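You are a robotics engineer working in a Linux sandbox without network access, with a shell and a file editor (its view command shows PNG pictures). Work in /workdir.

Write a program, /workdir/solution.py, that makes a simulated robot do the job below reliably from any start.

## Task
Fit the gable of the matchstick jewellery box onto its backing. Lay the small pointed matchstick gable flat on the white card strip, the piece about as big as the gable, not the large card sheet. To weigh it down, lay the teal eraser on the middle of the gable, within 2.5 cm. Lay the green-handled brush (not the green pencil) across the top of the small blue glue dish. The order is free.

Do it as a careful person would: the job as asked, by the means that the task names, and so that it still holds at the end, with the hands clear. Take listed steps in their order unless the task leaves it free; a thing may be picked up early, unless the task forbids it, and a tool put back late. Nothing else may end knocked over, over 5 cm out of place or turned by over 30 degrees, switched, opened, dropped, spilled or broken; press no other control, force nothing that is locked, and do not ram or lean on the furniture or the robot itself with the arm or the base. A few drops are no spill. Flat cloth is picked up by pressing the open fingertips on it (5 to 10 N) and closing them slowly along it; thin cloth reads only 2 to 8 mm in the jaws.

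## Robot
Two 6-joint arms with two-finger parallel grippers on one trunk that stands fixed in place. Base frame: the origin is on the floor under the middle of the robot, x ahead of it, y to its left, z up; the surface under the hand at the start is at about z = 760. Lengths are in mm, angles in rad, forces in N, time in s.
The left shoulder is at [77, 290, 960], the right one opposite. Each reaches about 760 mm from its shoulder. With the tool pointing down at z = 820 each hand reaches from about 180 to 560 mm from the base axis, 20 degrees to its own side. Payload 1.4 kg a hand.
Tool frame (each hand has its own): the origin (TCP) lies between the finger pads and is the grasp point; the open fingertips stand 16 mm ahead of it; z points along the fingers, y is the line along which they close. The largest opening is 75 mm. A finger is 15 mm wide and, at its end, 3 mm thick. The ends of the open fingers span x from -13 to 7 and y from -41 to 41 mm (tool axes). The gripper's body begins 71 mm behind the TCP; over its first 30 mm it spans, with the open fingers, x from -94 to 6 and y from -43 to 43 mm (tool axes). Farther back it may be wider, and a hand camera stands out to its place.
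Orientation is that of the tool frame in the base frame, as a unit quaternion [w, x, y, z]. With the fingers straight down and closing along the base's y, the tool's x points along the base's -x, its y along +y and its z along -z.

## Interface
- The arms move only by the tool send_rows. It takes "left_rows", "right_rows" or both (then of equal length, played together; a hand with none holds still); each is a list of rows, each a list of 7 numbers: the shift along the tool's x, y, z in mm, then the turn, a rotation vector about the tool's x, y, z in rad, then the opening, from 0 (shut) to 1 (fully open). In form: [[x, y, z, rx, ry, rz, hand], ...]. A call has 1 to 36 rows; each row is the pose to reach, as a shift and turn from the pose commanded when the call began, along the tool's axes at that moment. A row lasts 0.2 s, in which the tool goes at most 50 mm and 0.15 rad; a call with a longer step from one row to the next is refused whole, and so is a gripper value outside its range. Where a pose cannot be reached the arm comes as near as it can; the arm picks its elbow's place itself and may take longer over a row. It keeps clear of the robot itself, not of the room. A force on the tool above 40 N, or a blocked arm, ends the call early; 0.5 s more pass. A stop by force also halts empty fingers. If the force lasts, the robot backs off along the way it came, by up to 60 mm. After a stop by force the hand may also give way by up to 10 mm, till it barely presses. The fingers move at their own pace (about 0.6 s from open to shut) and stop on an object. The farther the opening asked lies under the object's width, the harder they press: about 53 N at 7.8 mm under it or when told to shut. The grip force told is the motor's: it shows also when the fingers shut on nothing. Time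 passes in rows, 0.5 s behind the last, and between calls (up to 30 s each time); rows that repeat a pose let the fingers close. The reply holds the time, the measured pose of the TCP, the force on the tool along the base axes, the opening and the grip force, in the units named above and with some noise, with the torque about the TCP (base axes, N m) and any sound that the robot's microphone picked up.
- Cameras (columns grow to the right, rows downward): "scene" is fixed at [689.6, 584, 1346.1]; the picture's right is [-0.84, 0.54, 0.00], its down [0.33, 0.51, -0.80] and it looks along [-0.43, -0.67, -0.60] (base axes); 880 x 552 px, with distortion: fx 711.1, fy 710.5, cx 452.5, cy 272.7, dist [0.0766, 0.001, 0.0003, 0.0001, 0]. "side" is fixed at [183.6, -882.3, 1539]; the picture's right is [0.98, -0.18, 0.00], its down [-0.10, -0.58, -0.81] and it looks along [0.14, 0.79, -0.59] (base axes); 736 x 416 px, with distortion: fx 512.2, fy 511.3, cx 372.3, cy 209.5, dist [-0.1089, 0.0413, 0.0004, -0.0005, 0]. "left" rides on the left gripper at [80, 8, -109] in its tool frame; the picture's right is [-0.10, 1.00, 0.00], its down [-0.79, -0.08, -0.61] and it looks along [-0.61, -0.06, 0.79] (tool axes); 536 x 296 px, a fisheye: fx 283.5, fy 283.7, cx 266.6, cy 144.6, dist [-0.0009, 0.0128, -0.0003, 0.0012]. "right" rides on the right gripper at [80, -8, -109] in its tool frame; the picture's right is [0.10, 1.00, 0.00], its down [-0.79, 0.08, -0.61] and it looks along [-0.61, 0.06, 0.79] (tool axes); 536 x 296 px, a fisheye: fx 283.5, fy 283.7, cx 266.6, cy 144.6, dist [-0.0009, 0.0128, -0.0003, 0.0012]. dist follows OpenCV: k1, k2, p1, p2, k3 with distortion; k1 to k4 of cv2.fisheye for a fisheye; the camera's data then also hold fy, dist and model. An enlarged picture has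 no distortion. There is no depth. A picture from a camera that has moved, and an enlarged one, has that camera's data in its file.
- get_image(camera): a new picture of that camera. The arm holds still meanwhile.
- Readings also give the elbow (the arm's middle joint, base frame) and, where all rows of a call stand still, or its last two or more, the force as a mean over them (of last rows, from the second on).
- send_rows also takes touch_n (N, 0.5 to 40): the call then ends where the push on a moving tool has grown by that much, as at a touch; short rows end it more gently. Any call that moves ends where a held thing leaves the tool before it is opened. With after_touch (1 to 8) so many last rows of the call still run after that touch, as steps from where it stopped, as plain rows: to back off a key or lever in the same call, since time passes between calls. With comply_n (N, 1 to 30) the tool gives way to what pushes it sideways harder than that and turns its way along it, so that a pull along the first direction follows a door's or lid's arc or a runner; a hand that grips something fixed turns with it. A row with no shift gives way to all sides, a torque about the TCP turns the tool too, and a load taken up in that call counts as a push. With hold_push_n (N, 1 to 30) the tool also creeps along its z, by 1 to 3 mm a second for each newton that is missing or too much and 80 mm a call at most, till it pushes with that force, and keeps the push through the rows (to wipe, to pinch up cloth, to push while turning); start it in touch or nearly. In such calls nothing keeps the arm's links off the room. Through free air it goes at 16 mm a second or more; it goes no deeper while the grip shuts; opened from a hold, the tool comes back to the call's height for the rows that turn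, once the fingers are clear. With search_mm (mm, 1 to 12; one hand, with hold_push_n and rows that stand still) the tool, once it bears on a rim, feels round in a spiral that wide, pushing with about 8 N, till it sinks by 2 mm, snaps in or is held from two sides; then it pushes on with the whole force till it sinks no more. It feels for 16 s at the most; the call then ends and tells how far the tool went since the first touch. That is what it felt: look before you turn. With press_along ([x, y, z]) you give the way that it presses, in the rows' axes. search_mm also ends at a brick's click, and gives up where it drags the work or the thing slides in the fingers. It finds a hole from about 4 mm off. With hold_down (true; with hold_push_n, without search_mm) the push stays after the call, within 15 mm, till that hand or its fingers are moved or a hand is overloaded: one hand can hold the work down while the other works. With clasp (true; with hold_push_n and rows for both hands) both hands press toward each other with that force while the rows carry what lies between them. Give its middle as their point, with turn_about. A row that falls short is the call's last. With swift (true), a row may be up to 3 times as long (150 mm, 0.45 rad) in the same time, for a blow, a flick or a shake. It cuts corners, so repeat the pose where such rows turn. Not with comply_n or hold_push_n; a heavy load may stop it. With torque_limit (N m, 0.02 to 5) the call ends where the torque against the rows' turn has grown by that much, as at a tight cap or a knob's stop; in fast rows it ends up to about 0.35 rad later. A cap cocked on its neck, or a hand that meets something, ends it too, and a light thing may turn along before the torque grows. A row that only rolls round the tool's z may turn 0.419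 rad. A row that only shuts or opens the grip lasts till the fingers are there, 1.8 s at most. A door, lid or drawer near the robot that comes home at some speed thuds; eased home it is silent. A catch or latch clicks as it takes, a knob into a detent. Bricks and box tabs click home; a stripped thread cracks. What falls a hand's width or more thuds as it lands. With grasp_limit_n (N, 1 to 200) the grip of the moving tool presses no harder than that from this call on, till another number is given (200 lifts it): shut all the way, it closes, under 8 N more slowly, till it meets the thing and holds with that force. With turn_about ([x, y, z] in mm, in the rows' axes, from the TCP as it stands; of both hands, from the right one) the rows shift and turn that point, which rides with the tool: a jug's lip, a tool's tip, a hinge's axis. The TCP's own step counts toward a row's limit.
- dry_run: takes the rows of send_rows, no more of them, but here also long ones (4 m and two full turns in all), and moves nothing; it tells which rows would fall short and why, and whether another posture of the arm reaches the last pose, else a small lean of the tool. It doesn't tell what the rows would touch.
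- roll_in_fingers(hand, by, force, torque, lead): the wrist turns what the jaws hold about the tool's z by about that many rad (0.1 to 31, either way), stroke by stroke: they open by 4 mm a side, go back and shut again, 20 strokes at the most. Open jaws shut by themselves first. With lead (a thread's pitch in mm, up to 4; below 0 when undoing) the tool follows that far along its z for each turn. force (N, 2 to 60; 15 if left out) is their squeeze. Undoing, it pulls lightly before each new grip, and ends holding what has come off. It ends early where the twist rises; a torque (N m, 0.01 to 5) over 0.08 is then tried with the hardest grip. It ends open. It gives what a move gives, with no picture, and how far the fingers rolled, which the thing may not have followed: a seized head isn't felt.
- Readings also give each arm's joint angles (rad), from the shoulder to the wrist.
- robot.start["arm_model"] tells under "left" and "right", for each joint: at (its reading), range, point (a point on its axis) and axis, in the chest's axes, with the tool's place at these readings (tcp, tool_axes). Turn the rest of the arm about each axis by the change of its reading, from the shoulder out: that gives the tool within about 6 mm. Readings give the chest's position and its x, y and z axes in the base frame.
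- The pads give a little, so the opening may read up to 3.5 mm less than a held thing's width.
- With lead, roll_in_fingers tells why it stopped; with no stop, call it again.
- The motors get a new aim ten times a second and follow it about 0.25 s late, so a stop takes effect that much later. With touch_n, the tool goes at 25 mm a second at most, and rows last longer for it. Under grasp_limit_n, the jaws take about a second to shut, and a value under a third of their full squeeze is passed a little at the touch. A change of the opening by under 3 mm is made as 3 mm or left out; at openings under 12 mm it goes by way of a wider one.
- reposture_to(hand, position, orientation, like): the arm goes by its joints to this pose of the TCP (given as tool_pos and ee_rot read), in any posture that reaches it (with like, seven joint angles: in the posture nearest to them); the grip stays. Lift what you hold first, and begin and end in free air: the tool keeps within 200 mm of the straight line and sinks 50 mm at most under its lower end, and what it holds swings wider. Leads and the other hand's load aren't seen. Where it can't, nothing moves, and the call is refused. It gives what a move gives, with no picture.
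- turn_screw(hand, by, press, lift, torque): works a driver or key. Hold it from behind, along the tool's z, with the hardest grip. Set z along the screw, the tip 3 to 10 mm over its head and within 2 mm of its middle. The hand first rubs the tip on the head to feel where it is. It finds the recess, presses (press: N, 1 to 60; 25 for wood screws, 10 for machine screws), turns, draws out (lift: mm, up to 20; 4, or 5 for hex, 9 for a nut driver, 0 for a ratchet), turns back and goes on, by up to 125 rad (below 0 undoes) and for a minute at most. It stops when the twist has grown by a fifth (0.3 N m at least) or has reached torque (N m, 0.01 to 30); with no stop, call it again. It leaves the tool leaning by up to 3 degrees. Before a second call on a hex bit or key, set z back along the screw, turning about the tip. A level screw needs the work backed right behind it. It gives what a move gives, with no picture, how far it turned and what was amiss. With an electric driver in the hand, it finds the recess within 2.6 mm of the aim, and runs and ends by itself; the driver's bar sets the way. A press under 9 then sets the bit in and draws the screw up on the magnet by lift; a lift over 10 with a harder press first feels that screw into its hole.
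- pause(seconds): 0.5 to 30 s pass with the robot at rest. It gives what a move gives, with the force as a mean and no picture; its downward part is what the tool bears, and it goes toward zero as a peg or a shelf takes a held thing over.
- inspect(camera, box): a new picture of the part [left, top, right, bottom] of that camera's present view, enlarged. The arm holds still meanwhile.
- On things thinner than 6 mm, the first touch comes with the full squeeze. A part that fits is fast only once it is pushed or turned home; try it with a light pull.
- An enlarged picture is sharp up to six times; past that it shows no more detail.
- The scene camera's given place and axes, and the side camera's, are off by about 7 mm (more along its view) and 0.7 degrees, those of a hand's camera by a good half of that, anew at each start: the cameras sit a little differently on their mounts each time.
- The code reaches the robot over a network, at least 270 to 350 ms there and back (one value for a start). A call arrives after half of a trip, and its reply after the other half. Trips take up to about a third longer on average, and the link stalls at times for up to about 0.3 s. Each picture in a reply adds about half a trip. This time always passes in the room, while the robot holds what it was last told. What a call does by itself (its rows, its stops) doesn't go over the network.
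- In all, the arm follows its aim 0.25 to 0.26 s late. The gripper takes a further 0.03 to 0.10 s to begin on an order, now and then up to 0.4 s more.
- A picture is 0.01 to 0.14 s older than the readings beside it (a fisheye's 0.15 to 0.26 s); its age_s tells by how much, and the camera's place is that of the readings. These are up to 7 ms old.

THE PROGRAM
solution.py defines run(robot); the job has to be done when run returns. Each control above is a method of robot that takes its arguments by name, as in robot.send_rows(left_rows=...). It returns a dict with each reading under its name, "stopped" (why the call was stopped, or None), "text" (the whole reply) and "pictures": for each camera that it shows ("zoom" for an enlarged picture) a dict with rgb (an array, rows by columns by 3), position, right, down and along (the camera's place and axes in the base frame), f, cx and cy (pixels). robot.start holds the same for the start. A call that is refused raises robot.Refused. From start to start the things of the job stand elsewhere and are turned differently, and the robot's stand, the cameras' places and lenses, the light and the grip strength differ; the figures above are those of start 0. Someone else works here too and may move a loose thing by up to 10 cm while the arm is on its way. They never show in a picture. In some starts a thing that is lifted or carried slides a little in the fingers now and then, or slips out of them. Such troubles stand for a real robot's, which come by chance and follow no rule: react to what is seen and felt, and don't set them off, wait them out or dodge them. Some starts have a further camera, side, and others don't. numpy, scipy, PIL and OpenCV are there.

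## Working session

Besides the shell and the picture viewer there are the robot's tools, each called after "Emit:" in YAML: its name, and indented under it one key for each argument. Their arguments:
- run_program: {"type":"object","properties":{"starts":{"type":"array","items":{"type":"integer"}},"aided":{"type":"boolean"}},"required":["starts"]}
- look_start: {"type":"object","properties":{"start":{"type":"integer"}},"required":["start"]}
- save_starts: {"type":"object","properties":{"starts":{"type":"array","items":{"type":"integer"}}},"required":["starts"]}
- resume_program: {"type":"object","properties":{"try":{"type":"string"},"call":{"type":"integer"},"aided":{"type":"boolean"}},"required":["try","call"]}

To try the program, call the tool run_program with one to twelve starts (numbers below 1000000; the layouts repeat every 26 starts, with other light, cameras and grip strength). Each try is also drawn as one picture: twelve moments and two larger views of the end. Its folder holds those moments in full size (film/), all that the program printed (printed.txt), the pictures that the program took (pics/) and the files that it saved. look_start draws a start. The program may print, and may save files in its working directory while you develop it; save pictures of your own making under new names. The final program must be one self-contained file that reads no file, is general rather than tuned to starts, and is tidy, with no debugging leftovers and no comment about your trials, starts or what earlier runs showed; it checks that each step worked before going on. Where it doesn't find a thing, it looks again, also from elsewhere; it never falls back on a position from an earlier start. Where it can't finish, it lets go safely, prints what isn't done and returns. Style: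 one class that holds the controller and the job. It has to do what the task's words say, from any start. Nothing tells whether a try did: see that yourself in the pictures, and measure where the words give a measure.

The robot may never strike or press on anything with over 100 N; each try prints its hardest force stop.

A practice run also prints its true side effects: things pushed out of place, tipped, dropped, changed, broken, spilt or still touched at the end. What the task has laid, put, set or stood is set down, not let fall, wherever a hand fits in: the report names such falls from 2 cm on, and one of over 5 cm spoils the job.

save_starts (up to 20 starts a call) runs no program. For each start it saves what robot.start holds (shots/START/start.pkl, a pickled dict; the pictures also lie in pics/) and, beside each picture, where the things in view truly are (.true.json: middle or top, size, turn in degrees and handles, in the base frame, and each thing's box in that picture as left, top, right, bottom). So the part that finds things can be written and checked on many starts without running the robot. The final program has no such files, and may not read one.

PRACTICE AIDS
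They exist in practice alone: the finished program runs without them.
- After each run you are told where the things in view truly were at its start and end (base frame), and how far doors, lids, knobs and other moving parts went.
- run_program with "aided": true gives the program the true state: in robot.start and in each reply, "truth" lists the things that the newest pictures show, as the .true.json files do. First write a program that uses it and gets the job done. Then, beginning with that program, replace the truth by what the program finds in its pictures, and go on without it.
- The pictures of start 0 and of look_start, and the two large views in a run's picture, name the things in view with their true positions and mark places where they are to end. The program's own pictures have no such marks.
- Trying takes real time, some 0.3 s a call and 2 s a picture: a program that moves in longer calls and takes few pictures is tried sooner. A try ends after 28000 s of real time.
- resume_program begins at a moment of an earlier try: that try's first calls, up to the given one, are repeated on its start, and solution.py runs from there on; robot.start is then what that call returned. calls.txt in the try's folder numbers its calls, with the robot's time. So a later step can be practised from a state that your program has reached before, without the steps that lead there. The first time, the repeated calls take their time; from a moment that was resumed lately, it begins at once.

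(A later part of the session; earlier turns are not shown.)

View /workdir/dev/a.png

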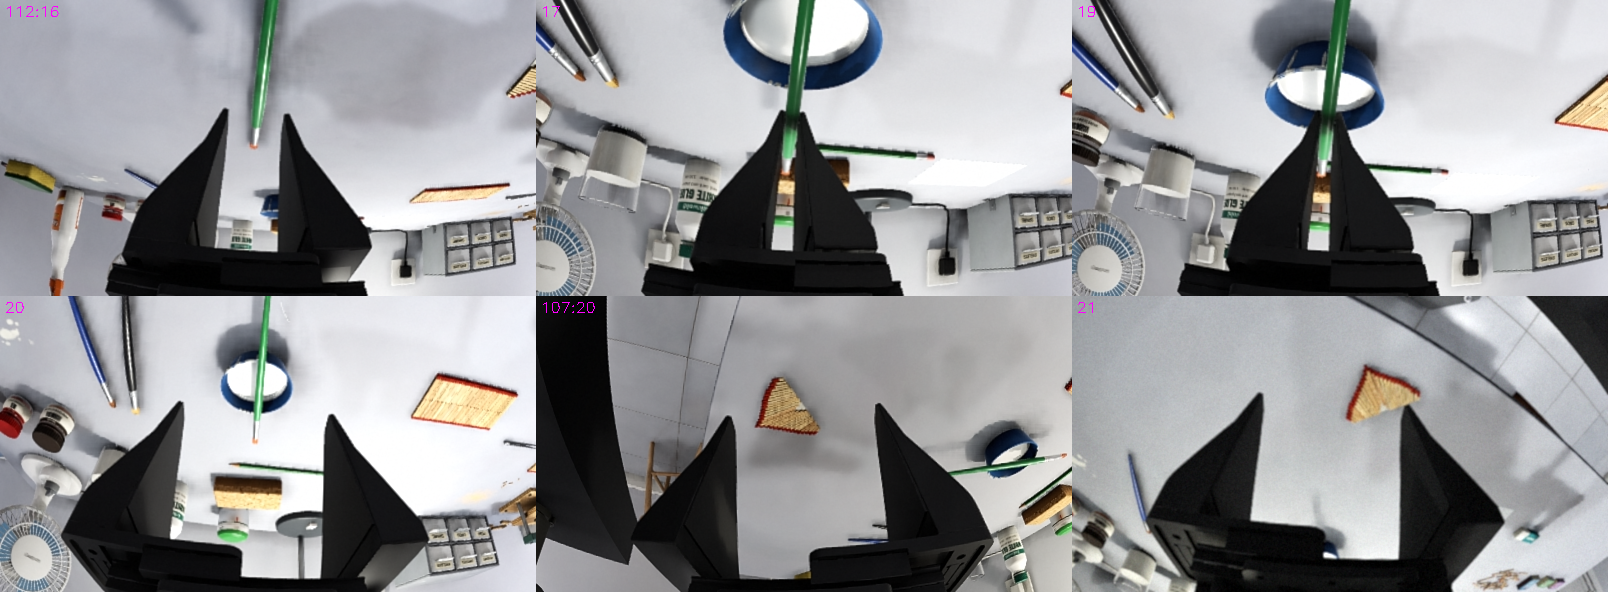

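```bash
cd /workdir/dev; ls; wc -l vis.py ctl.py dbg.py; cat build.sh final.sh; cat ctl.py
```

```text
R.pkl
V.pkl
a.png
b.png
ba.pkl
ba2.pkl
base.py
base2.py
build.sh
common.py
consts_old.txt
cstat.py
ctl.py
ctl_v1.py
ctl_v2.py
ctl_v3.py
ctl_v4.py
dbg.py
exp.py
exp1.py
final.py
final.sh
gaff.py
gba.py
gerr.py
gfit.py
gfit2.py
m1.py
poses.pkl
probe.py
pv.py
scene_0.png
scene_12.png
scene_16.png
scene_20.png
scene_24.png
scene_4.png
scene_8.png
sm.sh
t1.py
t2.py
t3.py
top_0.png
top_13.png
tplan.py
ttip.py
tvis.py
vis.py
vis_v2.py
  290 vis.py
  739 ctl.py
   43 dbg.py
 1072 total
cd /workdir/dev; cat vis.py ctl.py dbg.py > ../solution.py; python -m pyflakes ../solution.py 2>/dev/null; python -m py_compile ../solution.py
cd /workdir/dev; python - <<'P'
s=open('vis.py').read()+open('ctl.py').read()
s=''.join(l for l in s.splitlines(True) if 'self.note(' not in l)
s=s.rstrip()+'\n\n\ndef run(robot):\n    Job(robot).run()\n'
open('final.py','w').write(s); open('../solution.py','w').write(s)
P
python -m pyflakes ../solution.py; python -m pycodestyle --max-line-length=120 ../solution.py; python -m py_compile ../solution.py; wc -l ../solution.py


def attitude(angles):
    """Tool axes for yaw, pitch (fingers leaning ahead) and roll in degrees; all zero points straight down."""
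    yaw, pitch, roll = angles
    return Rotation.from_euler('ZYX', [yaw, -pitch, roll], degrees=True).as_matrix() @ DOWN


def wrap(angle, period=360):
    return (angle + period / 2) % period - period / 2


def shifted(place, offset):
    """The place (x, y, yaw) that lies at offset (along, across, turn) in the axes of place."""
    return np.asarray(place, float) + spin(place[2]) @ offset


def relative(place, other):
    """The offset that shifts place to other."""
    offset = spin(place[2]).T @ (np.asarray(other) - place)
    return np.r_[offset[:2], wrap(offset[2])]


class Job:
    """Controls both arms and does the job.

    A plan is a dict: the hand, its grip, opening and pitch, the goal (a place) and the height of its top.
    """

    def __init__(self, robot):
        self.robot = robot
        self.state = robot.start
        self.model = robot.start['arm_model']
        self.opening = dict.fromkeys(HANDS, OPEN)
        self.tilt = {hand: np.zeros(3) for hand in HANDS}  # true lean beyond what is read, rad
        self.sag = dict.fromkeys(HANDS, 0.0)  # true height beyond what is read
        self.mount = {}  # shift and turn of each hand's camera from its given place
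        self.levelled = set()
        self.places = {}
        self.moves = 0
        self.tipped = False

    # Arms

    def bearing(self, hand, point):
        axis = self.model[hand]['point'][0]
        return np.degrees(np.arctan2(point[1] - axis[1], point[0] - axis[0]))

    def skew(self, hand, point):
        """The turn from the tool's axes as they are read to the true ones."""
        return Rotation.from_rotvec(spin(self.bearing(hand, point)) @ self.tilt[hand]).as_matrix()

    def reading(self, hand):
        w, x, y, z = self.state[hand + '_ee_rot']
        return np.array(self.state[hand + '_tool_pos']), Rotation.from_quat([x, y, z, w]).as_matrix()

    def tool(self, hand):
        """Best knowledge of where the TCP and the tool's axes truly are."""
        tcp, axes = self.reading(hand)
        return tcp + [0, 0, self.sag[hand]], self.skew(hand, tcp) @ axes

    def pose(self, hand):
        tcp, axes = self.tool(hand)
        angles = Rotation.from_matrix(axes @ DOWN).as_euler('ZYX', degrees=True) * [1, -1, 1]
        return self.unwound(hand, np.r_[tcp + axes @ TIP, angles])

    def unwound(self, hand, pose):
        """The same pose with its yaw within half a turn of the arm's bearing, as the wrist turns."""
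        bearing = self.bearing(hand, pose)
        return np.r_[pose[:3], bearing + wrap(pose[3] - bearing), pose[4:]]

    def reading_at(self, hand, pose):
        axes = attitude(pose[3:])
        tcp = pose[:3] - axes @ TIP - [0, 0, self.sag[hand]]
        return tcp, self.skew(hand, tcp).T @ axes

    def margin(self, hand, pose):
        """How far (rad) the joints stay from their stops in a pose; negative where it is out of reach."""
        arm = self.model[hand]
        tcp, axes = self.reading_at(hand, pose)
        limits = np.array(arm['range'])[JOINTS]
        sense, bearing = np.sign(arm['axis'][0][2]), self.bearing(hand, pose)
        angles = np.array([sense * np.radians(bearing), 0.8, 1.3, 1.04, 1.57,
                           sense * np.radians(wrap(bearing - pose[3]))])
        for _ in range(14):
            turn, shift = np.eye(3), np.array(self.robot.start['chest position'])
            hinges, points = [], []
            for joint, angle in zip(JOINTS, angles):
                hinge, point = np.array(arm['axis'][joint]), np.array(arm['point'][joint])
                hinges.append(turn @ hinge)
                points.append(turn @ point + shift)
                step = cv2.Rodrigues(hinge * (angle - arm['at'][joint]))[0]
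                shift, turn = shift + turn @ (point - step @ point), turn @ step
            reached = turn @ arm['tcp'] + shift
            error = np.r_[(tcp - reached) / 200, cv2.Rodrigues(axes @ arm['tool_axes'] @ turn.T)[0].ravel()]
            if np.linalg.norm(error) < 3e-3:
                return min(*(angles - limits[:, 0]), *(limits[:, 1] - angles), (angles[2] - 0.25) / 3)
            jacobian = np.c_[np.cross(hinges, reached - points) / 200, hinges].T
            change = np.linalg.solve(jacobian.T @ jacobian + 1e-4 * np.eye(6), jacobian.T @ error)
            angles += change * min(1, 0.4 / abs(change).max())
        return -1.0

    def move(self, hand, goal, pace=30, hold=1, **options):
        """One straight move at pace mm a row. It also makes up for the lag that the readings show."""
        start = self.pose(hand)
        way = self.unwound(hand, goal) - start
        count = int(max(np.linalg.norm(way[:3]), 4.5 * np.linalg.norm(way[3:])) / pace) + 1
        if count > 12:
            reply = self.move(hand, start + way * 10 / count, pace * 1.01, 0, **options)
            return reply if reply['stopped'] else self.move(hand, goal, pace, hold, **options)
        steps = self.steps(hand, np.linspace(start, start + way, count + 1)[1:])
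        return self.send(hand, steps + steps[-1:] * hold, **options)

    def steps(self, hand, poses):
        """Poses as shifts and turns of the tool from where it is."""
        tcp, axes = self.reading(hand)
        return [[*axes.T @ (to - tcp), *Rotation.from_matrix(axes.T @ turned).as_rotvec()]
                for to, turned in (self.reading_at(hand, pose) for pose in poses)]

    def rows(self, hand, steps):
        return {hand + '_rows': [[*map(float, step), self.opening[hand] / OPEN] for step in steps]}

    def send(self, hand, steps, **options):
        self.state = self.robot.send_rows(**self.rows(hand, steps), **options)
        return self.state

    def reaches(self, hand, poses):
        """Whether the arm can go through these poses without meeting the robot itself."""
        self.park(OTHER[hand])
        corners = [self.pose(hand), *(self.unwound(hand, pose) for pose in poses)]
        way = np.concatenate([np.linspace(a, b, 5)[1:] for a, b in zip(corners, corners[1:])])
        reply = self.robot.dry_run(**self.rows(hand, self.steps(hand, way)))
        if 'fall short' in reply['text']: self.note('DRY', reply['text'][:150])
        return 'fall short' not in reply['text']

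    def settle(self, hand, goal, within=1.5, pace=30):
        """Move until the soft joints have truly brought the hand to the goal."""
        for _ in range(6):
            stopped = self.move(hand, goal, pace)['stopped']
            miss = abs(self.unwound(hand, goal) - self.pose(hand))
            if stopped or np.linalg.norm(miss[:3]) < within and np.all(miss[3:] * [1, 2, 4] < within):
                break

    def park(self, hand):
        if np.linalg.norm(self.pose(hand)[:3] - PARKED[hand][:3]) > 30:
            self.rise(hand)
            self.move(hand, PARKED[hand])

    # Cameras

    def picture(self, camera, box=None):
        """A new picture, or an enlarged part; that of a hand's camera is given its true place."""
        if box is None:
            pic = self.robot.get_image(camera=camera)['pictures'][camera]
        else:
            pic = self.robot.inspect(camera=camera, box=[int(edge) for edge in box])['pictures']['zoom']
        if camera not in self.mount:
            return pic
        (read_tcp, read_axes), (tcp, axes) = self.reading(camera), self.tool(camera)
        shift, turn = self.mount[camera]
        true = {name: axes @ turn @ read_axes.T @ pic[name] for name in ('right', 'down', 'along')}
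        return dict(pic, position=tcp + axes @ (read_axes.T @ (pic['position'] - read_tcp) + shift), **true)

    def calibrate(self, hand):
        """Find how the camera truly sits on the hand from where it shows the open fingertips.

        They are what stays dark in pictures over different parts of the table.
        """
        brightest = 0
        for pose in np.linspace(self.pose(hand), PARKED[hand], 4):
            self.move(hand, pose)
            pic = self.picture(hand, [170, 50, 370, 180])
            brightest = np.maximum(brightest, pic['rgb'].max(2))
        tcp, axes = self.reading(hand)
        lens = {name: axes.T @ pic[name] for name in ('right', 'down', 'along')}
        lens = dict(pic, position=axes.T @ (pic['position'] - tcp), **lens)
        ends = np.array([[5.5, side * (OPEN / 2 + 1.8), 14.9] for side in (-1, 1)])
        expected = project(lens, ends)
        scale = np.linalg.norm(expected[1] - expected[0]) / np.linalg.norm(ends[1] - ends[0])
        tips = np.array([fingertip(brightest, pixel, scale) for pixel in expected])
        sight = ends.mean(0) - lens['position']

        def mount(error):
            return error[:3], Rotation.from_rotvec(sight / np.linalg.norm(sight) * error[3] / 100).as_matrix()

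        def misfit(error):
            shift, turn = mount(error)
            return (project(lens, (ends - lens['position'] - shift) @ turn + lens['position']) - tips).ravel()

        self.mount[hand] = mount(least_squares(misfit, np.zeros(4)).x)
        self.note('mount', hand, shift=self.mount[hand][0])

    def level(self, hand, pic):
        """Measure the gable, found in pic, closely. As it lies flat, it shows the hand's true lean and height."""
        place = self.places['gable']
        pixels = project(pic, ring(50, TABLE) + [*place[:2], 0])
        middle, half = pixels.mean(0), np.ptp(pixels, axis=0).max() / 2
        size = np.array(pic['rgb'].shape[1::-1])
        middle = np.clip(middle, half, size - half)
        position, axes, misfit, seen = fit_gable(self.picture(hand, [*middle - half, *middle + half]), place)
        lean = np.cross(axes[:, 2], [0, 0, 1])
        self.note('level', hand, misfit=misfit, seen=seen, lean=np.degrees(lean[:2]), z=position[2] - TABLE - 1.6)
        if misfit > 0.17 or seen < 0.9 or np.linalg.norm(lean) > np.radians(10):
            return False
        tcp = self.tool(hand)[0]
        upright = Rotation.from_rotvec(lean).as_matrix()
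        position, axes = tcp + upright @ (position - tcp), upright @ axes
        self.tilt[hand] += spin(self.bearing(hand, tcp)).T @ lean
        self.sag[hand] += TABLE + 1.6 - position[2]
        self.places['gable'] = np.r_[position[:2], np.degrees(np.arctan2(axes[1, 0], axes[0, 0]))]
        self.levelled.add(hand)
        return True

    def spot(self, pic, name, span, steady=False):
        """Look for a thing within span of its last place and note where it is.

        With steady it is taken to be turned much as it was, and a small part of it in view will do.
        """
        last = self.places[name]
        for _ in range(2):
            support = self.support(name)
            place, score = locate(pic, name, last, span, last[2] if steady else None, support, 0.1 if steady else 0.5)
            self.note('spot', name, span, score=score, by=relative(last, place))
            if score < (FOUND_NEARBY if steady else FOUND)[name]:
                self.places[name] = last
                return False
            self.places[name] = place
            if self.support(name) == support:
                break
        return True

    def distance(self, name, other):
        return np.linalg.norm(self.places[name][:2] - self.places[other][:2])

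    def fixed_views(self):
        return (self.picture(camera) for camera in ('scene', 'side') if camera in self.robot.start['pictures'])

    def all_views(self):
        """Pictures of the work area, from the fixed cameras first and then from both hands."""
        for hand in HANDS:
            self.park(hand)
        yield from self.fixed_views()
        for hand, side in zip(HANDS, (1, -1)):
            self.opening[hand] = OPEN
            for x, y, pitch in ((360, 150, 0), (440, 150, 25), (250, 150, 0), (380, 20, 10)):
                self.move(hand, np.array([x, side * y, TABLE + 130, 0, pitch, 0]))
                yield self.picture(hand)
            self.park(hand)

    def find(self, names, views, not_at=None):
        """Search the whole work area for things; not_at is a place where a close look showed none."""
        missing = list(names)
        for pic in views:
            for name in list(missing):
                place, score = locate(pic, name, *WORK_AREA)
                self.note('find', name, score=score, place=place)
                refuted = not_at is not None and np.linalg.norm(place[:2] - not_at[:2]) < 30
                if score > FOUND[name] and (pic.get('model') == 'fisheye' or not refuted):
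                    self.places[name] = place
                    missing.remove(name)
            if not missing:
                break
        return missing

    def find_again(self, name):
        if self.find([name], self.all_views(), self.places.get(name)):
            raise RuntimeError(f'cannot see the {name}')

    def overlook(self, hand, name):
        """A picture of all of a thing, and of what lies on it, from as nearly above it as the arm reaches."""
        point, radius = self.places[name], 100 if name in ('brush', 'dish') else 67
        yaw = self.bearing(hand, point)
        for pitch, back in ((0, -50), (15, -17), (30, 16), (30, 66), (30, 136)):
            x, y, _ = shifted([*point[:2], yaw], [-radius - back, 0, 0])
            pose = np.array([x, y, TABLE + 1.5 * radius - 20, yaw, pitch, 0])
            if self.margin(hand, pose) > 0.1:
                break
        self.hover(hand, pose)
        return self.picture(hand)

    # Planning

    def clearance(self, points, names):
        """Least distance from points to these things, seen from above."""
        shapes = [outline(name, self.places[name]).astype(np.float32) for name in names if name in self.places]
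        return min((-cv2.pointPolygonTest(shape, (float(x), float(y)), True)
                    for shape in shapes for x, y in points), default=1e3)

    def gap(self, name, other):
< truncated lines 352-505 >
...         sunk = pose[2] - self.pose(hand)[2]
            self.note('bear', before=before - pose[2], now=(self.pose(hand) - self.unwound(hand, pose))[:4], force=self.state[hand + '_wrist_force'][2])
            if sunk > depth or push and before - self.pose(hand)[2] < 1:
                break
        self.send(hand, [[*-4 * down, 0, 0, 0]] * 2)
        return sunk

    def lift_to(self, hand, pose):
        """Break contact briskly, since lingering on the card drags it, and come back down to a pose."""
        self.move(hand, pose + [0, 0, 12, 0, 0, 0])
        self.settle(hand, pose, pace=10)

    def fingers(self, hand, opening, **options):
        self.opening[hand] = opening
        self.send(hand, [[0] * 6] * 6, **options)

    def release(self, hand, room):
        self.fingers(hand, min(OPEN, self.state[hand + '_opening'] + room))

    def check_held(self, hand, name):
        low, high = GRIPS[name]['widths']
        if self.state['stopped'] or not low < self.state[hand + '_opening'] < high:
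            raise RuntimeError(f'the {name} is not in the fingers')

    def approach(self, name, aside):
        """Look down on a thing and see it there; plan anew for as long as it is found somewhere else."""
        for _ in range(6):
            plan = self.choose(name, aside)
            self.note('plan', name, plan['hand'], **{k: v for k, v in plan.items() if k != 'hand'})
            hand, planned = plan['hand'], self.places[name]
            for _ in range(2):
                if hand not in self.levelled and name != 'gable' and 'gable' in self.places:
                    pic = self.overlook(hand, 'gable')
                    if self.spot(pic, 'gable', 130):
                        self.level(hand, pic)
            pic = self.overlook(hand, name)
            if not self.spot(pic, name, 130):
                self.find_again(name)
                continue
            change = relative(planned, self.places[name])
            if np.linalg.norm(change[:2]) > 20 or abs(change[2]) > 10:
                continue
            if name == 'gable' and not self.level(hand, pic):
                self.find_again(name)
            elif self.reaches(hand, [self.grip_pose(plan, self.places[name], z) for z in (HOVER, TABLE - 5)]):
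                return plan
        raise RuntimeError(f'cannot get over the {name}')

    def pick(self, name, plan):
        """Come down on a thing in stages, looking at each, and grip it."""
        hand, kind, support = plan['hand'], GRIPS[name], self.support(name)
        self.hover(hand, self.grip_pose(plan, self.places[name], HOVER))
        self.opening[hand] = plan['opening']
        self.settle(hand, self.grip_pose(plan, self.places[name], support + 30), 3)
        pic = self.picture(hand)
        if not self.spot(pic, name, 25, steady=True):
            raise RuntimeError(f'the {name} is no longer under the hand')
        if name == 'gable':
            self.level(hand, pic)
        for _ in range(3):
            aimed = self.places[name]
            self.settle(hand, self.grip_pose(plan, aimed, support + HEIGHT[name] + 10))
            if not self.spot(self.picture(hand), name, 15, steady=True):
                raise RuntimeError(f'the {name} is no longer under the hand')
            change = relative(aimed, self.places[name])
            if np.linalg.norm(change[:2]) < 3.5 and abs(change[2]) < 3.5:
                break
        if self.clearance(self.footprint(plan, self.places[name]), ['dish']) < 4:
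            raise RuntimeError('the fingers would come down on the dish')
        sunk = self.bear(hand, self.grip_pose(plan, self.places[name], TABLE), force=4, depth=20)
        if sunk < -18:
            raise RuntimeError(f'the fingers do not get down beside the {name}')
        if kind['above']:
            self.lift_to(hand, self.grip_pose(plan, self.places[name], TABLE - sunk + kind['above']))
        self.fingers(hand, kind['shut'], grasp_limit_n=kind['force'])
        self.note('grip', opening=self.state[hand + '_opening'], sunk=sunk, z=self.pose(hand)[2] - support)
        self.check_held(hand, name)
        self.sag[hand] += sunk - 1
        if name == 'eraser' and self.state[hand + '_opening'] < HEIGHT[name] + 4 and not self.tipped:
            self.tip_over(hand)

    def tip_over(self, hand):
        """Roll the eraser, held on its narrow side, over its lower edge and leave it to lie flat."""
        pose = self.pose(hand)
        for roll in (45, -45):
            rolled = np.r_[shifted(pose[[0, 1, 3]], [0, -roll / 4.5, 0])[:2], pose[2] + 9, pose[3:5], roll]
            drawn_back = np.r_[rolled[:3] - 50 * attitude(rolled[3:])[:, 2], rolled[3:]]
            if self.clearance([drawn_back[:2]], ['dish', 'brush']) > 60 and self.reaches(hand, [rolled, drawn_back]):
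                self.tipped = True
                self.fingers(hand, 30)
                self.lift_to(hand, pose + [0, 0, 7, 0, 0, 0])
                self.fingers(hand, 0)
                self.settle(hand, rolled, 4, pace=15)
                self.fingers(hand, 22)
                self.move(hand, drawn_back, pace=8)
                raise RuntimeError('the eraser stood on its narrow side')

    def carry_height(self, name, plan, goal, top):
        """As low as clears everything on the way."""
        hand = plan['hand']
        begin, end = self.pose(hand), self.unwound(hand, self.grip_pose(plan, goal, top))
        path = [self.held_place(plan, pose) for pose in np.linspace(begin, end, 12)]
        points = np.concatenate([outline(name, place) for place in path])
        tops = [self.top(other) for other in self.places if other != name and self.clearance(points, [other]) < 35]
        return max([TABLE + 12, top, *tops]) + 12

    @staticmethod
    def held_place(plan, pose):
        """Where the held thing is when the hand is at a pose."""
        grip = Job.grip_pose(plan, np.zeros(3), 0)[[0, 1, 3]]
        return shifted(pose[[0, 1, 3]], relative(grip, np.zeros(3)))

    def carry(self, name, plan, goal, top, ahead=False):
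        """Lift the held thing and bring it over a goal, or to the viewpoint of it; gives its height."""
        hand, above = plan['hand'], GRIPS[name]['above']
        height = self.carry_height(name, plan, goal, top)
        end = self.grip_pose(plan, goal, height + above)
        pose = self.pose(hand)
        if pose[2] < end[2] - 4:
            self.settle(hand, np.r_[pose[:2], end[2], pose[3:]], 4, pace=10)
            self.check_held(hand, name)
        self.settle(hand, self.viewpoint(end) if ahead else end, 3, pace=15)
        self.check_held(hand, name)
        return height

    def see_held(self, pic, name, plan):
        """Note how the thing now sits in the fingers and mask it in the picture."""
        pose = self.pose(plan['hand'])
        level = self.grip_pose(plan, np.zeros(3), GRIPS[name]['above'])[2]
        place, support = self.held_place(plan, pose), pose[2] - level
        if name == 'brush':
            self.note('held', name, shift=brush_shift(pic, place, support))
            plan['grip'][0] = np.clip(plan['grip'][0] - brush_shift(pic, place, support), -INSIDE_RIM, INSIDE_RIM)
            place = self.held_place(plan, pose)
        else:
            seen, score = locate(pic, name, place, 15, place[2], support, unseen=0.1)
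            self.note('held', name, score=score, by=relative(place, seen))
            if score > FOUND_NEARBY[name]:
                plan['grip'] = relative(seen, shifted(place, plan['grip']))
                place = seen
        hide(pic, name, place, support)

    def deliver(self, name, plan):
        """Bring the held thing just over what it goes on, wherever that is now; False if that can't be done."""
        hand, under = plan['hand'], GOES_ON[name]
        lowered = 0
        for _ in range(8):
            self.carry(name, plan, plan['goal'], plan['top'], ahead=True)
            expected = self.places[under]
            pic = self.picture(hand)
            self.see_held(pic, name, plan)
            near = self.spot(pic, under, 25, steady=True)
            if not near and not self.spot(pic, under, 130) and self.find([under], self.fixed_views(), expected):
                return False
            if not self.ready_for(name):
                return False
            here = self.held_place(plan, self.pose(hand))
            goals = [(cost + 0.2 * abs(wrap(goal[2] - here[2])), goal, top) for cost, goal, top in self.goals(name)
                     if self.delivery_margin(plan, here, goal, top) > 0.02]
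            if not goals:
                return False
            _, plan['goal'], plan['top'] = min(goals, key=lambda goal: goal[0])
            if near and np.linalg.norm(self.places[under][:2] - expected[:2]) < 6:
                self.lower(name, plan)
                expected, lowered = self.places[under], lowered + 1
                pic = self.picture(hand)
                self.see_held(pic, name, plan)
                still = self.spot(pic, under, 15, steady=True)
                if lowered > 2 or still and np.linalg.norm(self.places[under][:2] - expected[:2]) < 7:
                    return True
        return False

    def lower(self, name, plan):
        self.carry(name, plan, plan['goal'], plan['top'])
        self.settle(plan['hand'], self.grip_pose(plan, plan['goal'], plan['top'] + GRIPS[name]['above'] + 10), 2, 10)
        self.check_held(plan['hand'], name)

    def set_down(self, name, plan):
        """Lower the held thing onto its goal and let go, unless it is not felt to rest at that height."""
        hand, kind = plan['hand'], GRIPS[name]
        sunk = self.bear(hand, self.grip_pose(plan, plan['goal'], plan['top'] + kind['above']), force=2, depth=14)
        if abs(sunk) > 14:
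            return False
        if name == 'gable':
            self.sag[hand] += np.clip(sunk - 1, -5, 5)
        self.note('release', sunk=sunk, at=self.pose(hand)[:3] - self.grip_pose(plan, plan['goal'], plan['top'])[:3])
        self.release(hand, kind['release'])
        self.places[name] = plan['goal']
        self.rise(hand)
        return True

    def transfer(self, name, aside=False):
        """Move a thing onto its goal or, if asked or if that is out of one arm's reach, to a spare place.

        Where the goal is not found under the hand, the thing is laid back where it came from.
        """
        plan = self.approach(name, aside)
        origin = dict(goal=self.places[name], top=TABLE)
        self.pick(name, plan)
        self.moves += 1
        if not plan['final']:
            self.lower(name, plan)
        if (not plan['final'] or self.deliver(name, plan)) and self.set_down(name, plan):
            return
        plan.update(origin)
        self.lower(name, plan)
        if not self.set_down(name, plan):
            raise RuntimeError(f'the {name} does not rest where it came from')
        self.find([GOES_ON[name]], self.all_views())

    def let_go(self):
        """Set down whatever a hand still holds, open and draw back."""
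        for hand in HANDS:
            if self.opening[hand] < OPEN:
                self.fingers(hand, self.opening[hand])
                if self.state[hand + '_opening'] > self.opening[hand] + 2.5:
                    self.bear(hand, self.pose(hand), force=2, depth=45)
                    self.release(hand, 22)
            self.rise(hand)
            self.opening[hand] = OPEN

    # The job

    def ready_for(self, name):
        """The eraser has to wait while the gable is off the card."""
        return name != 'eraser' or 'card' in self.places and self.distance('gable', 'card') < 45

    def lies_right(self, name):
        """Look from above whether a thing lies on its goal."""
        under = GOES_ON[name]
        if self.gap(name, under) > 0:
            return False
        hand = min(HANDS, key=lambda hand: np.linalg.norm(self.places[under][:2] - PARKED[hand][:2]))
        pic = self.overlook(hand, under)
        covered = name == 'gable' and 'eraser' in self.places and self.gap('eraser', 'gable') < 15
        if covered and self.spot(pic, 'eraser', 45):
            hide(pic, 'eraser', self.places['eraser'], self.support('eraser'))
        if not (name != 'brush' and self.spot(pic, name, 45, steady=True) or self.spot(pic, name, 130)):
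            return False
        hide(pic, name, self.places[name], self.support(name))
        if not self.spot(pic, under, 45, steady=True) and not self.spot(pic, under, 130):
            if self.find([under], self.fixed_views() if covered else self.all_views()):
                return under == 'card'  # out of sight because it is covered
        self.note('check', name, offset=relative(self.places[under], self.places[name]))
        return self.distance(name, under) < LIMIT[name]

    def in_the_way(self, name):
        """What has to go to a spare place before a thing can be laid on its goal, if anything."""
        if name == 'brush' and self.gap('brush', 'dish') < -8:
            return 'brush'
        if name == 'gable' and 'eraser' in self.places:
            room = max(self.clearance(outline(name, goal), ['eraser']) for _, goal, _ in self.goals(name))
            if room < 2 or self.gap('gable', 'eraser') < 0:
                return 'eraser'
        return None

    def ensure(self, name):
        """Lay a thing on its goal unless it is seen to lie there; tells whether it does in the end."""
        for tries_left in range(7, -1, -1):
            try:
                for needed in (name, GOES_ON[name]):
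                    if needed not in self.places:
                        self.find_again(needed)
                if not self.ready_for(name):
                    return False
                if self.lies_right(name):
                    return True
                if tries_left and self.in_the_way(name):
                    self.transfer(self.in_the_way(name), aside=True)
                if tries_left:
                    self.transfer(name)
            except (RuntimeError, self.robot.Refused) as trouble:
                print(f'{name}: {trouble}')
                self.let_go()
                self.find([name], self.all_views())
        return False

    def run(self):
        """Go through the steps until a whole round of looks finds nothing left to move."""
        done = dict.fromkeys(GOES_ON, False)
        try:
            for hand in HANDS:
                self.calibrate(hand)
            self.find(SHAPES, self.all_views())
            for _ in range(4):
                moves = self.moves
                for name in GOES_ON:
                    done[name] = self.ensure(name)
                if self.moves == moves:
                    break
        except self.robot.Refused as refusal:
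            print(f'Stopping: {refusal}')
            self.let_go()
        for name, under in GOES_ON.items():
            print(f'{"Done" if done[name] else "NOT done"}: the {name} on the {under}.')
        for hand in HANDS:
            self.park(hand)
```

```bash
cd /workdir/dev; cat vis.py; cat dbg.py
```

```text
"""Lay the brush across the glue dish, the gable on its card strip and the eraser on the gable.

Things are found by matching their shapes and colours, roughly in the fixed cameras and closely in the
hands' cameras. Heights are felt. Each step is looked at afterwards and done again if it does not hold.
Lengths are in mm, angles in degrees, forces in N. A place is [x, y, yaw] of a thing's middle;
a pose is [x, y, z, yaw, pitch, roll] of the point between a hand's fingertips.
"""
from itertools import product

import cv2
import numpy as np
from scipy import ndimage
from scipy.optimize import least_squares
from scipy.spatial.transform import Rotation

# The room and the robot
TABLE = 760.0
HOVER = TABLE + 65  # an empty hand travels no lower
WORK_AREA = ([440, 0], [270, 400])  # middle and half sides
HANDS = ('left', 'right')
OTHER = {'left': 'right', 'right': 'left'}
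PARKED = {hand: np.array([300, y, TABLE + 175, 0, 0, 0]) for hand, y in zip(HANDS, (340, -340))}
JOINTS = [0, 1, 3, 4, 5, 6]  # the readings that belong to moving joints
DOWN = np.diag([-1.0, 1, -1])  # tool axes with the fingers straight down
TIP = np.array([0.5, 0, 16])  # middle between the fingertips' ends, in the tool frame
OPEN = 75

# The job
GOES_ON = {'brush': 'dish', 'gable': 'card', 'eraser': 'gable'}
LIMIT = {'brush': 20, 'gable': 12, 'eraser': 16}  # greatest distance from the middle of what it goes on
HEIGHT = {'card': 0.3, 'gable': 3.2, 'eraser': 12, 'brush': 8, 'dish': 27}
LEANING_BRUSH = 18  # height of its middle with one end on the dish and one on the table

# Gripping. at: where the tool may grip (along, across, turn), the opening to come down with and a cost;
# shut: opening asked; release: how much wider it opens; widths: read while the thing is held;
# above: fingertips over what the thing lies on; lean: cost of a degree of pitch.
GRIPS = {
    'gable': dict(at=[((5.8, 0.9, 90), 64, 0), ((-0.5, -10.6, 140), 75, 25), ((0.1, 12.1, 41), 75, 25)],
                  shut=40, release=14, widths=(44, 64), force=12, above=0, lean=2),
    'eraser': dict(at=[((0, 0, 0), 42, 0)], shut=0, release=30, widths=(8, 26), force=15, above=4.5, lean=0.7),
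    'brush': dict(at=[((along, 0, 0), 28, abs(along - 4)) for along in (4, -14, 26)],
                  shut=0, release=27, widths=(3.5, 11), force=20, above=0, lean=0.3),
}
BRUSH_ENDS = [((along, 0, 0), 28, abs(along) / 2) for along in (44, 62, -40, -56)]  # to take it off the dish
INSIDE_RIM = 26  # fingers farther than this from the dish's middle could tip it
PITCHES = (0, 10, -10, 20, -20, 30)
VIEW_AHEAD = 16

# Seeing: middle and half width of each hue, and the least scores that count as found.
HUES = {'green': (130, 24), 'teal': (177, 17), 'blue': (214, 18), 'wood': (22, 36)}
FOUND = {'gable': 0.72, 'card': 0.8, 'eraser': 0.55, 'brush': 0.47, 'dish': 0.55}
FOUND_NEARBY = {'gable': 0.45, 'card': 0.6, 'eraser': 0.4, 'brush': 0.5, 'dish': 0.45}


def prism(half, low, high):
    """Corners of an upright prism, from the half of its outline on one side of its x axis."""
    return np.array([(x, side * y, z) for x, y in half for side in (1, -1) for z in (low, high)], float)


def ring(radius, z):
    """Points on a level circle about the z axis."""
    turn = np.linspace(0, 2 * np.pi, 32, endpoint=False)
    return np.c_[radius * np.cos(turn), radius * np.sin(turn), np.full(32, z)]


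# Each thing is a list of parts (colour layer, weight, convex body, bodies whose overlap is a hole),
# about its middle and over what it lies on. x points to the apex, the bristles, the bare rubber.
GABLE = prism([(-19.5, 34), (-12, 36), (-2, 30.5), (30.5, 0)], 1, 2.5)
HANDLE_END = 46
SHAPES = {
    'gable': [('wood', 4, GABLE, []),
              ('red', 1, GABLE, [prism([(-30, 37), (-17, 36), (-7, 27.5), (24, 0)], 1, 2.5)])],
    'card': [('pale', 1, prism([(-34, 18.5), (34, 18.5)], 0, 0), [])],
    'eraser': [('teal', 3, prism([(-29.5, 11), (9, 11)], 1, 12), []),
               ('pale', 1, prism([(9, 10.5), (31, 10.5)], 10, 12), [])],
    'brush': [('green', 4, prism([(-95, 2), (-40, 3.3), (10, 4), (HANDLE_END, 3.2)], 4, 4), []),
              ('green', 1, prism([(32, 3.5), (HANDLE_END, 3.2)], 4, 4), []),
              ('wood', 2, prism([(80, 3), (90, 3), (95, 1.5)], 4, 4), [])],
    'dish': [('blue', 1, np.r_[ring(34.5, 27), ring(30, 0)], [ring(33.5, 27), ring(30, 10)])],
}
# Middles of the gable's match heads, from the middle of its base.
HEADS = np.array([
    [6.47, 34.78], [9.72, 33.25], [12.08, 31.12], [15.69, 29.29], [18.6, 26.98], [20.65, 24.31],
    [23.28, 21.84], [26.12, 19.29], [28.57, 16.7], [31.74, 14.18], [34.56, 11.45], [37.31, 8.83],
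    [39.98, 6.25], [44.1, 3.66], [47.78, 0.95], [43.87, -1.95], [40.23, -4.45], [37.5, -7.08],
    [34.58, -9.94], [32.3, -12.58], [29.4, -15.44], [27.16, -17.86], [24.9, -20.6], [22.06, -23.12],
    [19.09, -25.51], [16.38, -28.06], [12.13, -29.87], [9.68, -32.11], [5.66, -34.19]])
BASE_TO_MIDDLE = 19.5


def spin(yaw):
    """Rotation matrix about the z axis."""
    return Rotation.from_euler('z', yaw, degrees=True).as_matrix()


def project(pic, points):
    """Pixel (column, row) of base-frame points in a picture."""
    offset = np.asarray(points, float) - pic['position']
    x, y, z = (offset @ pic[axis] for axis in ('right', 'down', 'along'))
    k = pic.get('dist')
    if pic.get('model') == 'fisheye':
        r = np.maximum(np.hypot(x, y), 1e-9)
        t = np.arctan2(r, z)
        scale = t * np.polyval([*k[::-1], 1], t * t) / r
    else:
        z = np.maximum(z, 1e-3)
        r2 = np.minimum((x * x + y * y) / (z * z), 1.5)
        scale = (1 if k is None else np.polyval([k[4], k[1], k[0], 1], r2)) / z
    return np.stack([pic['cx'] + pic['f'] * x * scale, pic['cy'] + pic.get('fy', pic['f']) * y * scale], -1)


def layers_of(pic):
    """Soft masks of the things' colours, the log brightness and what the black robot leaves free."""
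    if 'layers' in pic:
        return pic['layers']
    rgb = cv2.GaussianBlur(pic['rgb'].astype(np.float32), (0, 0), 0.6)
    level = np.percentile(rgb.mean(2), 70)
    lit = rgb[rgb.mean(2) > 0.6 * level][::7]
    rgb /= np.median(lit / lit.mean(1, keepdims=True), 0)
    hue, saturation, value = cv2.split(cv2.cvtColor(rgb, cv2.COLOR_RGB2HSV))
    vivid = np.clip((saturation * value / (value + 0.15 * level) - 0.12) / 0.18, 0, 1)
    layers = {name: vivid * np.clip((width - abs((hue - middle + 180) % 360 - 180)) / 8 + 0.5, 0, 1)
              for name, (middle, width) in HUES.items()}
    r, g, b = cv2.split(rgb + 8)
    layers['red'] = np.clip(((r - g) / (r + g) - 0.5 * np.maximum(g - b, 0) / (g + b) - 0.12) / 0.3, 0, 1)
    black = ndimage.binary_opening((value < 0.36 * level) & (vivid < 0.5), iterations=2)
    layers['free'] = ~ndimage.binary_dilation(black, iterations=3)
    layers['grey'] = layers['free'] * (1 - cv2.dilate(vivid, np.ones((5, 5))))
    layers['pale'] = np.log(rgb.min(2) + 10)
    pic['layers'] = {name: layer.astype(np.float32) for name, layer in layers.items()}
    return pic['layers']


def slopes(image):
    """An image's gradient along its columns and its rows."""
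    return [cv2.Scharr(image, cv2.CV_32F, *order) / 32 for order in ((1, 0), (0, 1))]


def silhouette(part, yaw, eye, plane, radius, step):
    """A part as seen from eye, drawn on the level plane at that height over its support."""
    size = round((2 * radius + 1) * step * 2)

    def hull(points):
        points = points @ spin(yaw).T
        flat = eye[:2] + (points[:, :2] - eye[:2]) * (eye[2] - plane) / (eye[2] - points[:, 2:])
        corners = cv2.convexHull(np.int32((flat * 2 + size / 2 - 0.5) * 16))
        return cv2.fillConvexPoly(np.zeros((size, size), np.float32), corners, 1, shift=4)

    mask = hull(part[2])
    if part[3]:
        mask *= 1 - np.prod([hull(hole) for hole in part[3]], 0)
    return cv2.resize(mask, (2 * radius + 1,) * 2, interpolation=cv2.INTER_AREA)


def match(pic, name, middle, span, yaws, step, support, unseen):
    """Best place of a thing within span of middle: (x, y, yaw) and a score of up to 1.

    Coloured parts score by their overlap, pale ones by how much of their outline is an edge.
    Parts that are hidden or outside the picture count as missing with the weight unseen.
    """
    parts = SHAPES[name]
    plane = parts[0][2][:, 2].max()
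    radius = int((max(np.hypot(*part[2][:, :2].T).max() for part in parts) + 10 + plane) / step)
    reach = np.ceil(np.broadcast_to(span, 2) / step).astype(int)
    xs, ys = (middle[i] + step * np.arange(-reach[i] - radius, reach[i] + radius + 1) for i in (0, 1))
    grid = np.stack(np.broadcast_arrays(xs[None], ys[:, None], support + plane), -1)
    pixels = project(pic, grid).astype(np.float32)
    eye = pic['position'] - [middle[0], middle[1], support]
    blur = 0.35 * step * pic['f'] / np.linalg.norm(eye)

    def flat(layer, border=cv2.BORDER_CONSTANT):
        return cv2.remap(cv2.GaussianBlur(layers_of(pic)[layer], (0, 0), blur), pixels, None, cv2.INTER_LINEAR,
                         borderMode=border)

    def overlap(image, stamp):
        return cv2.matchTemplate(image, stamp, cv2.TM_CCORR)

    free = flat('free')
    maps = {part[0]: flat(part[0]) * free for part in parts}
    if 'pale' in maps:
        grey = flat('grey')
        edges = slopes(cv2.GaussianBlur(flat('pale', cv2.BORDER_REPLICATE), (0, 0), 0.7))
        edges = [edge * grey / np.hypot(np.hypot(*edges), 0.012) for edge in edges]
    rim = cv2.getStructuringElement(cv2.MORPH_ELLIPSE, (2 * round(9 / step) + 1,) * 2)
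    remote = np.add.outer(*(np.linspace(-1, 1, 2 * n + 1) ** 2 for n in reach[::-1]))
    results = []
    for yaw in yaws:
        gained = possible = 0
        for part in parts:
            mask = silhouette(part, yaw, eye, plane, radius, step)
            if part[0] == 'pale':
                border = slopes(mask)
                length = np.hypot(*border)
                seen = overlap(grey, length) / length.sum()
                score = sum(map(overlap, edges, border)) / length.sum()
            else:
                seen = overlap(free, mask) / mask.sum()
                inside = overlap(maps[part[0]], mask) / mask.sum()
                around = overlap(maps[part[0]], cv2.dilate(mask, rim)) / mask.sum()
                score = seen * 2 * inside / (seen + 2 * around - inside + 0.01)
            gained = gained + part[1] * score
            possible = possible + part[1] * (seen + unseen * (1 - seen))
        score = gained / possible
        merit = score - 0.03 * remote
        row, column = np.unravel_index(merit.argmax(), merit.shape)
        results.append((merit.max(), np.array([xs[column + radius], ys[row + radius], yaw]), score[row, column]))
    return max(results, key=lambda result: result[0])[1:]


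def locate(pic, name, middle, span, yaw=None, support=TABLE, unseen=0.5):
    """Coarse, then fine search for a thing; yaw, if given, limits it to nearby turns."""
    period = {'dish': 1, 'card': 180}.get(name, 360)
    yaws, step = (np.arange(0, period, 6), 3) if yaw is None else (yaw + np.arange(-18, 19, 3), 1.5)
    place, _ = match(pic, name, middle, span, yaws[:period], step, support, unseen)
    return match(pic, name, place, 7, (place[2] + np.arange(-6, 6.1, 1))[:period], 1, support, unseen)


def head_pattern(blur):
    """Points round the gable's match heads, about its middle, and how red each looks at that blur."""
    step = max(0.3, blur / 2)
    grid = np.stack(np.meshgrid(np.arange(-10, 62, step), np.arange(-48, 48, step)), -1)
    sticks = HEADS + [90, 0]
    sticks /= np.linalg.norm(sticks, axis=1, keepdims=True)
    offsets = grid[:, :, None] - HEADS
    along = np.clip((offsets * sticks).sum(-1), -1.4, 1.4)
    outside = np.linalg.norm(offsets - along[..., None] * sticks, axis=-1).min(-1) - 1.57
    red = ndimage.gaussian_filter(np.clip(0.5 - outside / step, 0, 1), blur / step)
    near = outside < 2.5 + 2.5 * blur
    return np.c_[grid[near] - [BASE_TO_MIDDLE, 0], np.zeros(near.sum())], red[near]


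def fit_gable(pic, place, support=TABLE):
    """Position and axes of the gable's mid-plane from its match heads, the misfit and the share seen."""
    pose = np.array([0, 0, np.radians(place[2]) * 50, place[0], place[1], support + 1.6])

    def sample(image, points, pose):
        axes = Rotation.from_euler('zyx', pose[2::-1] / 50)
        return ndimage.map_coordinates(image, project(pic, axes.apply(points) + pose[3:]).T[::-1], order=1)

    for blur in (2, 1, 0.4):
        points, red = head_pattern(blur)
        pixels = 0.92 * blur * pic['f'] / np.linalg.norm(pose[3:] - pic['position'])
        image = cv2.GaussianBlur(layers_of(pic)['red'], (0, 0), pixels)
        free = sample(layers_of(pic)['free'], points, pose)
        fit = least_squares(
            lambda shift: np.r_[(sample(image, points, pose + shift - 1) - red) * free, 0.02 * (shift - 1)],
            np.ones(6), diff_step=0.02, max_nfev=25)
        pose = pose + fit.x - 1
    axes = Rotation.from_euler('zyx', pose[2::-1] / 50).as_matrix()
    return pose[3:], axes, np.sqrt(2 * fit.cost / (free.sum() + 1)), free @ red / red.sum()


def brush_shift(pic, place, support):
    """How far along itself the brush lies from a place, by where its green handle meets the ferrule."""
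    along, across = np.meshgrid(np.arange(-36, 33), np.arange(-3, 4))
    points = np.stack([HANDLE_END + along, across, np.full(along.shape, 4)], -1)
    pixels = project(pic, points @ spin(place[2]).T + [*place[:2], support])
    green = along[ndimage.map_coordinates(layers_of(pic)['green'], pixels.T[::-1], order=1).T > 0.5]
    return green.max() if len(green) else 0


def fingertip(image, guess, scale):
    """Pixel of the middle of a fingertip's end, near guess; scale is in pixels a mm."""
    left, top = np.maximum(guess - 16 * scale, 0).astype(int)
    window = image[top:int(guess[1] + 20 * scale), left:int(guess[0] + 16 * scale)]
    window = cv2.GaussianBlur(window.astype(np.float32), (0, 0), 0.7)
    dark, bright = np.percentile(window, [4, 70])
    blobs = ndimage.label(ndimage.binary_opening(window < dark + 0.4 * (bright - dark)))[0]
    rows, columns = np.nonzero(blobs == 1 + np.bincount(blobs[-2], minlength=2)[1:].argmax())
    if not len(rows):
        return guess + 16 * scale
    end = rows < rows.min() + 1.5 * scale
    return np.array([left + columns[end].mean(), top + rows[end].mean()])


def hide(pic, name, place, support):
    """Mark the part of a picture that a thing covers, so that it counts as unseen in later searches."""
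    corners = np.concatenate([part[2] for part in SHAPES[name]]) @ spin(place[2]).T + [*place[:2], support]
    cover = np.zeros(pic['rgb'].shape[:2], np.uint8)
    cv2.fillConvexPoly(cover, cv2.convexHull(np.int32(project(pic, corners))), 1)
    for layer in ('free', 'grey'):
        layers_of(pic)[layer] *= 1 - cv2.dilate(cover, np.ones((7, 7)))


def outline(name, place):
    """Points round a thing, seen from above."""
    corners = cv2.convexHull(np.concatenate([part[2][:, :2] for part in SHAPES[name]]).astype(np.float32))[:, 0]
    points = [np.linspace(a, b, int(np.linalg.norm(b - a) / 8) + 1, endpoint=False)
              for a, b in zip(corners, np.roll(corners, -1, 0))]
    return np.concatenate(points) @ spin(place[2])[:2, :2].T + place[:2]


import pickle,sys,io,traceback
np.set_printoptions(suppress=True,precision=1,linewidth=200)
FAULT=''
class Dbg(Job):
    hit=set()
    def pick(s,name,plan):
        super().pick(name,plan)
        if FAULT=='goal' and plan['final'] and name not in s.hit and name!='eraser':
            s.hit.add(name); d=np.array([-45,-65 if name=='gable' else 65,0]); u=GOES_ON[name]
            s.places[u]=s.places[u]+d; plan['goal']=plan['goal']+d; s.note('FAULT',name)
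    def set_down(s,name,plan):
        if FAULT=='lay' and name not in s.hit:
            s.hit.add(name); plan['goal']=shifted(plan['goal'],{'brush':[55,0,0],'gable':[0,28,20],'eraser':[0,24,0]}[name]); s.lower(name,plan); s.note('FAULT',name)
        return super().set_down(name,plan)
    lines=[]; pics=[]; short=[]
    def note(s,*a,**k):
        t=' '.join([f"{s.state['clock']:.0f}",f'p{len(s.pics)-1}',*map(str,a),*[f'{n}={np.round(np.asarray(v,float),2)}' for n,v in k.items()]]); s.lines.append(t)
    def send(s,hand,rows,**o):
        r=super().send(hand,rows,**o)
        if r['stopped']: s.note('STOP',r['stopped'][:110])
        for k in r:
            if 'out of reach' in k: s.note('SHORT',hand,pose=s.pose(hand))
        if 'sound' in r: s.note('SOUND',r['sound'])
        return r
    def move(s,hand,goal,pace=30,hold=1,**o):
        r=super().move(hand,goal,pace,hold,**o)
        if hold: s.short.append(f"{s.state['clock']:.0f} {hand[0]} z{goal[2]-TABLE:.0f} miss {s.pose(hand)-s.unwound(hand,goal)} F {np.array(s.state[hand+'_wrist_force'])} q {(np.array(s.state[hand+'_joint angles'])[JOINTS]*1000).astype(int)}")
        return r
    def picture(s,c,box=None):
        p=super().picture(c,box); s.pics.append({k:v for k,v in p.items() if k!='layers'}); return p
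def run(robot):
    if 'arm_model' not in robot.start:
        s0=pickle.load(open('/workdir/shots/68/start.pkl','rb'))
        robot.start.update({k:s0[k] for k in s0 if k not in robot.start or k=='pictures'})
    j=Dbg(robot)
    if robot.start['clock']>5: j.places['card']=np.array([400.,150,7]) # SEED
    import builtins
    globals()['print']=lambda *a:(j.note('PRINT',*a),builtins.print(*a) if not str(a[0]).startswith('Done') else 0)
    try: j.run()
    except Exception: builtins.print(traceback.format_exc()[-500:])
    open('moves.txt','w').write('\n'.join(j.short)+'\n'); open('notes.txt','w').write('\n'.join(j.lines)+'\n'); pickle.dump(j.pics,open('pics.pkl','wb'))
```

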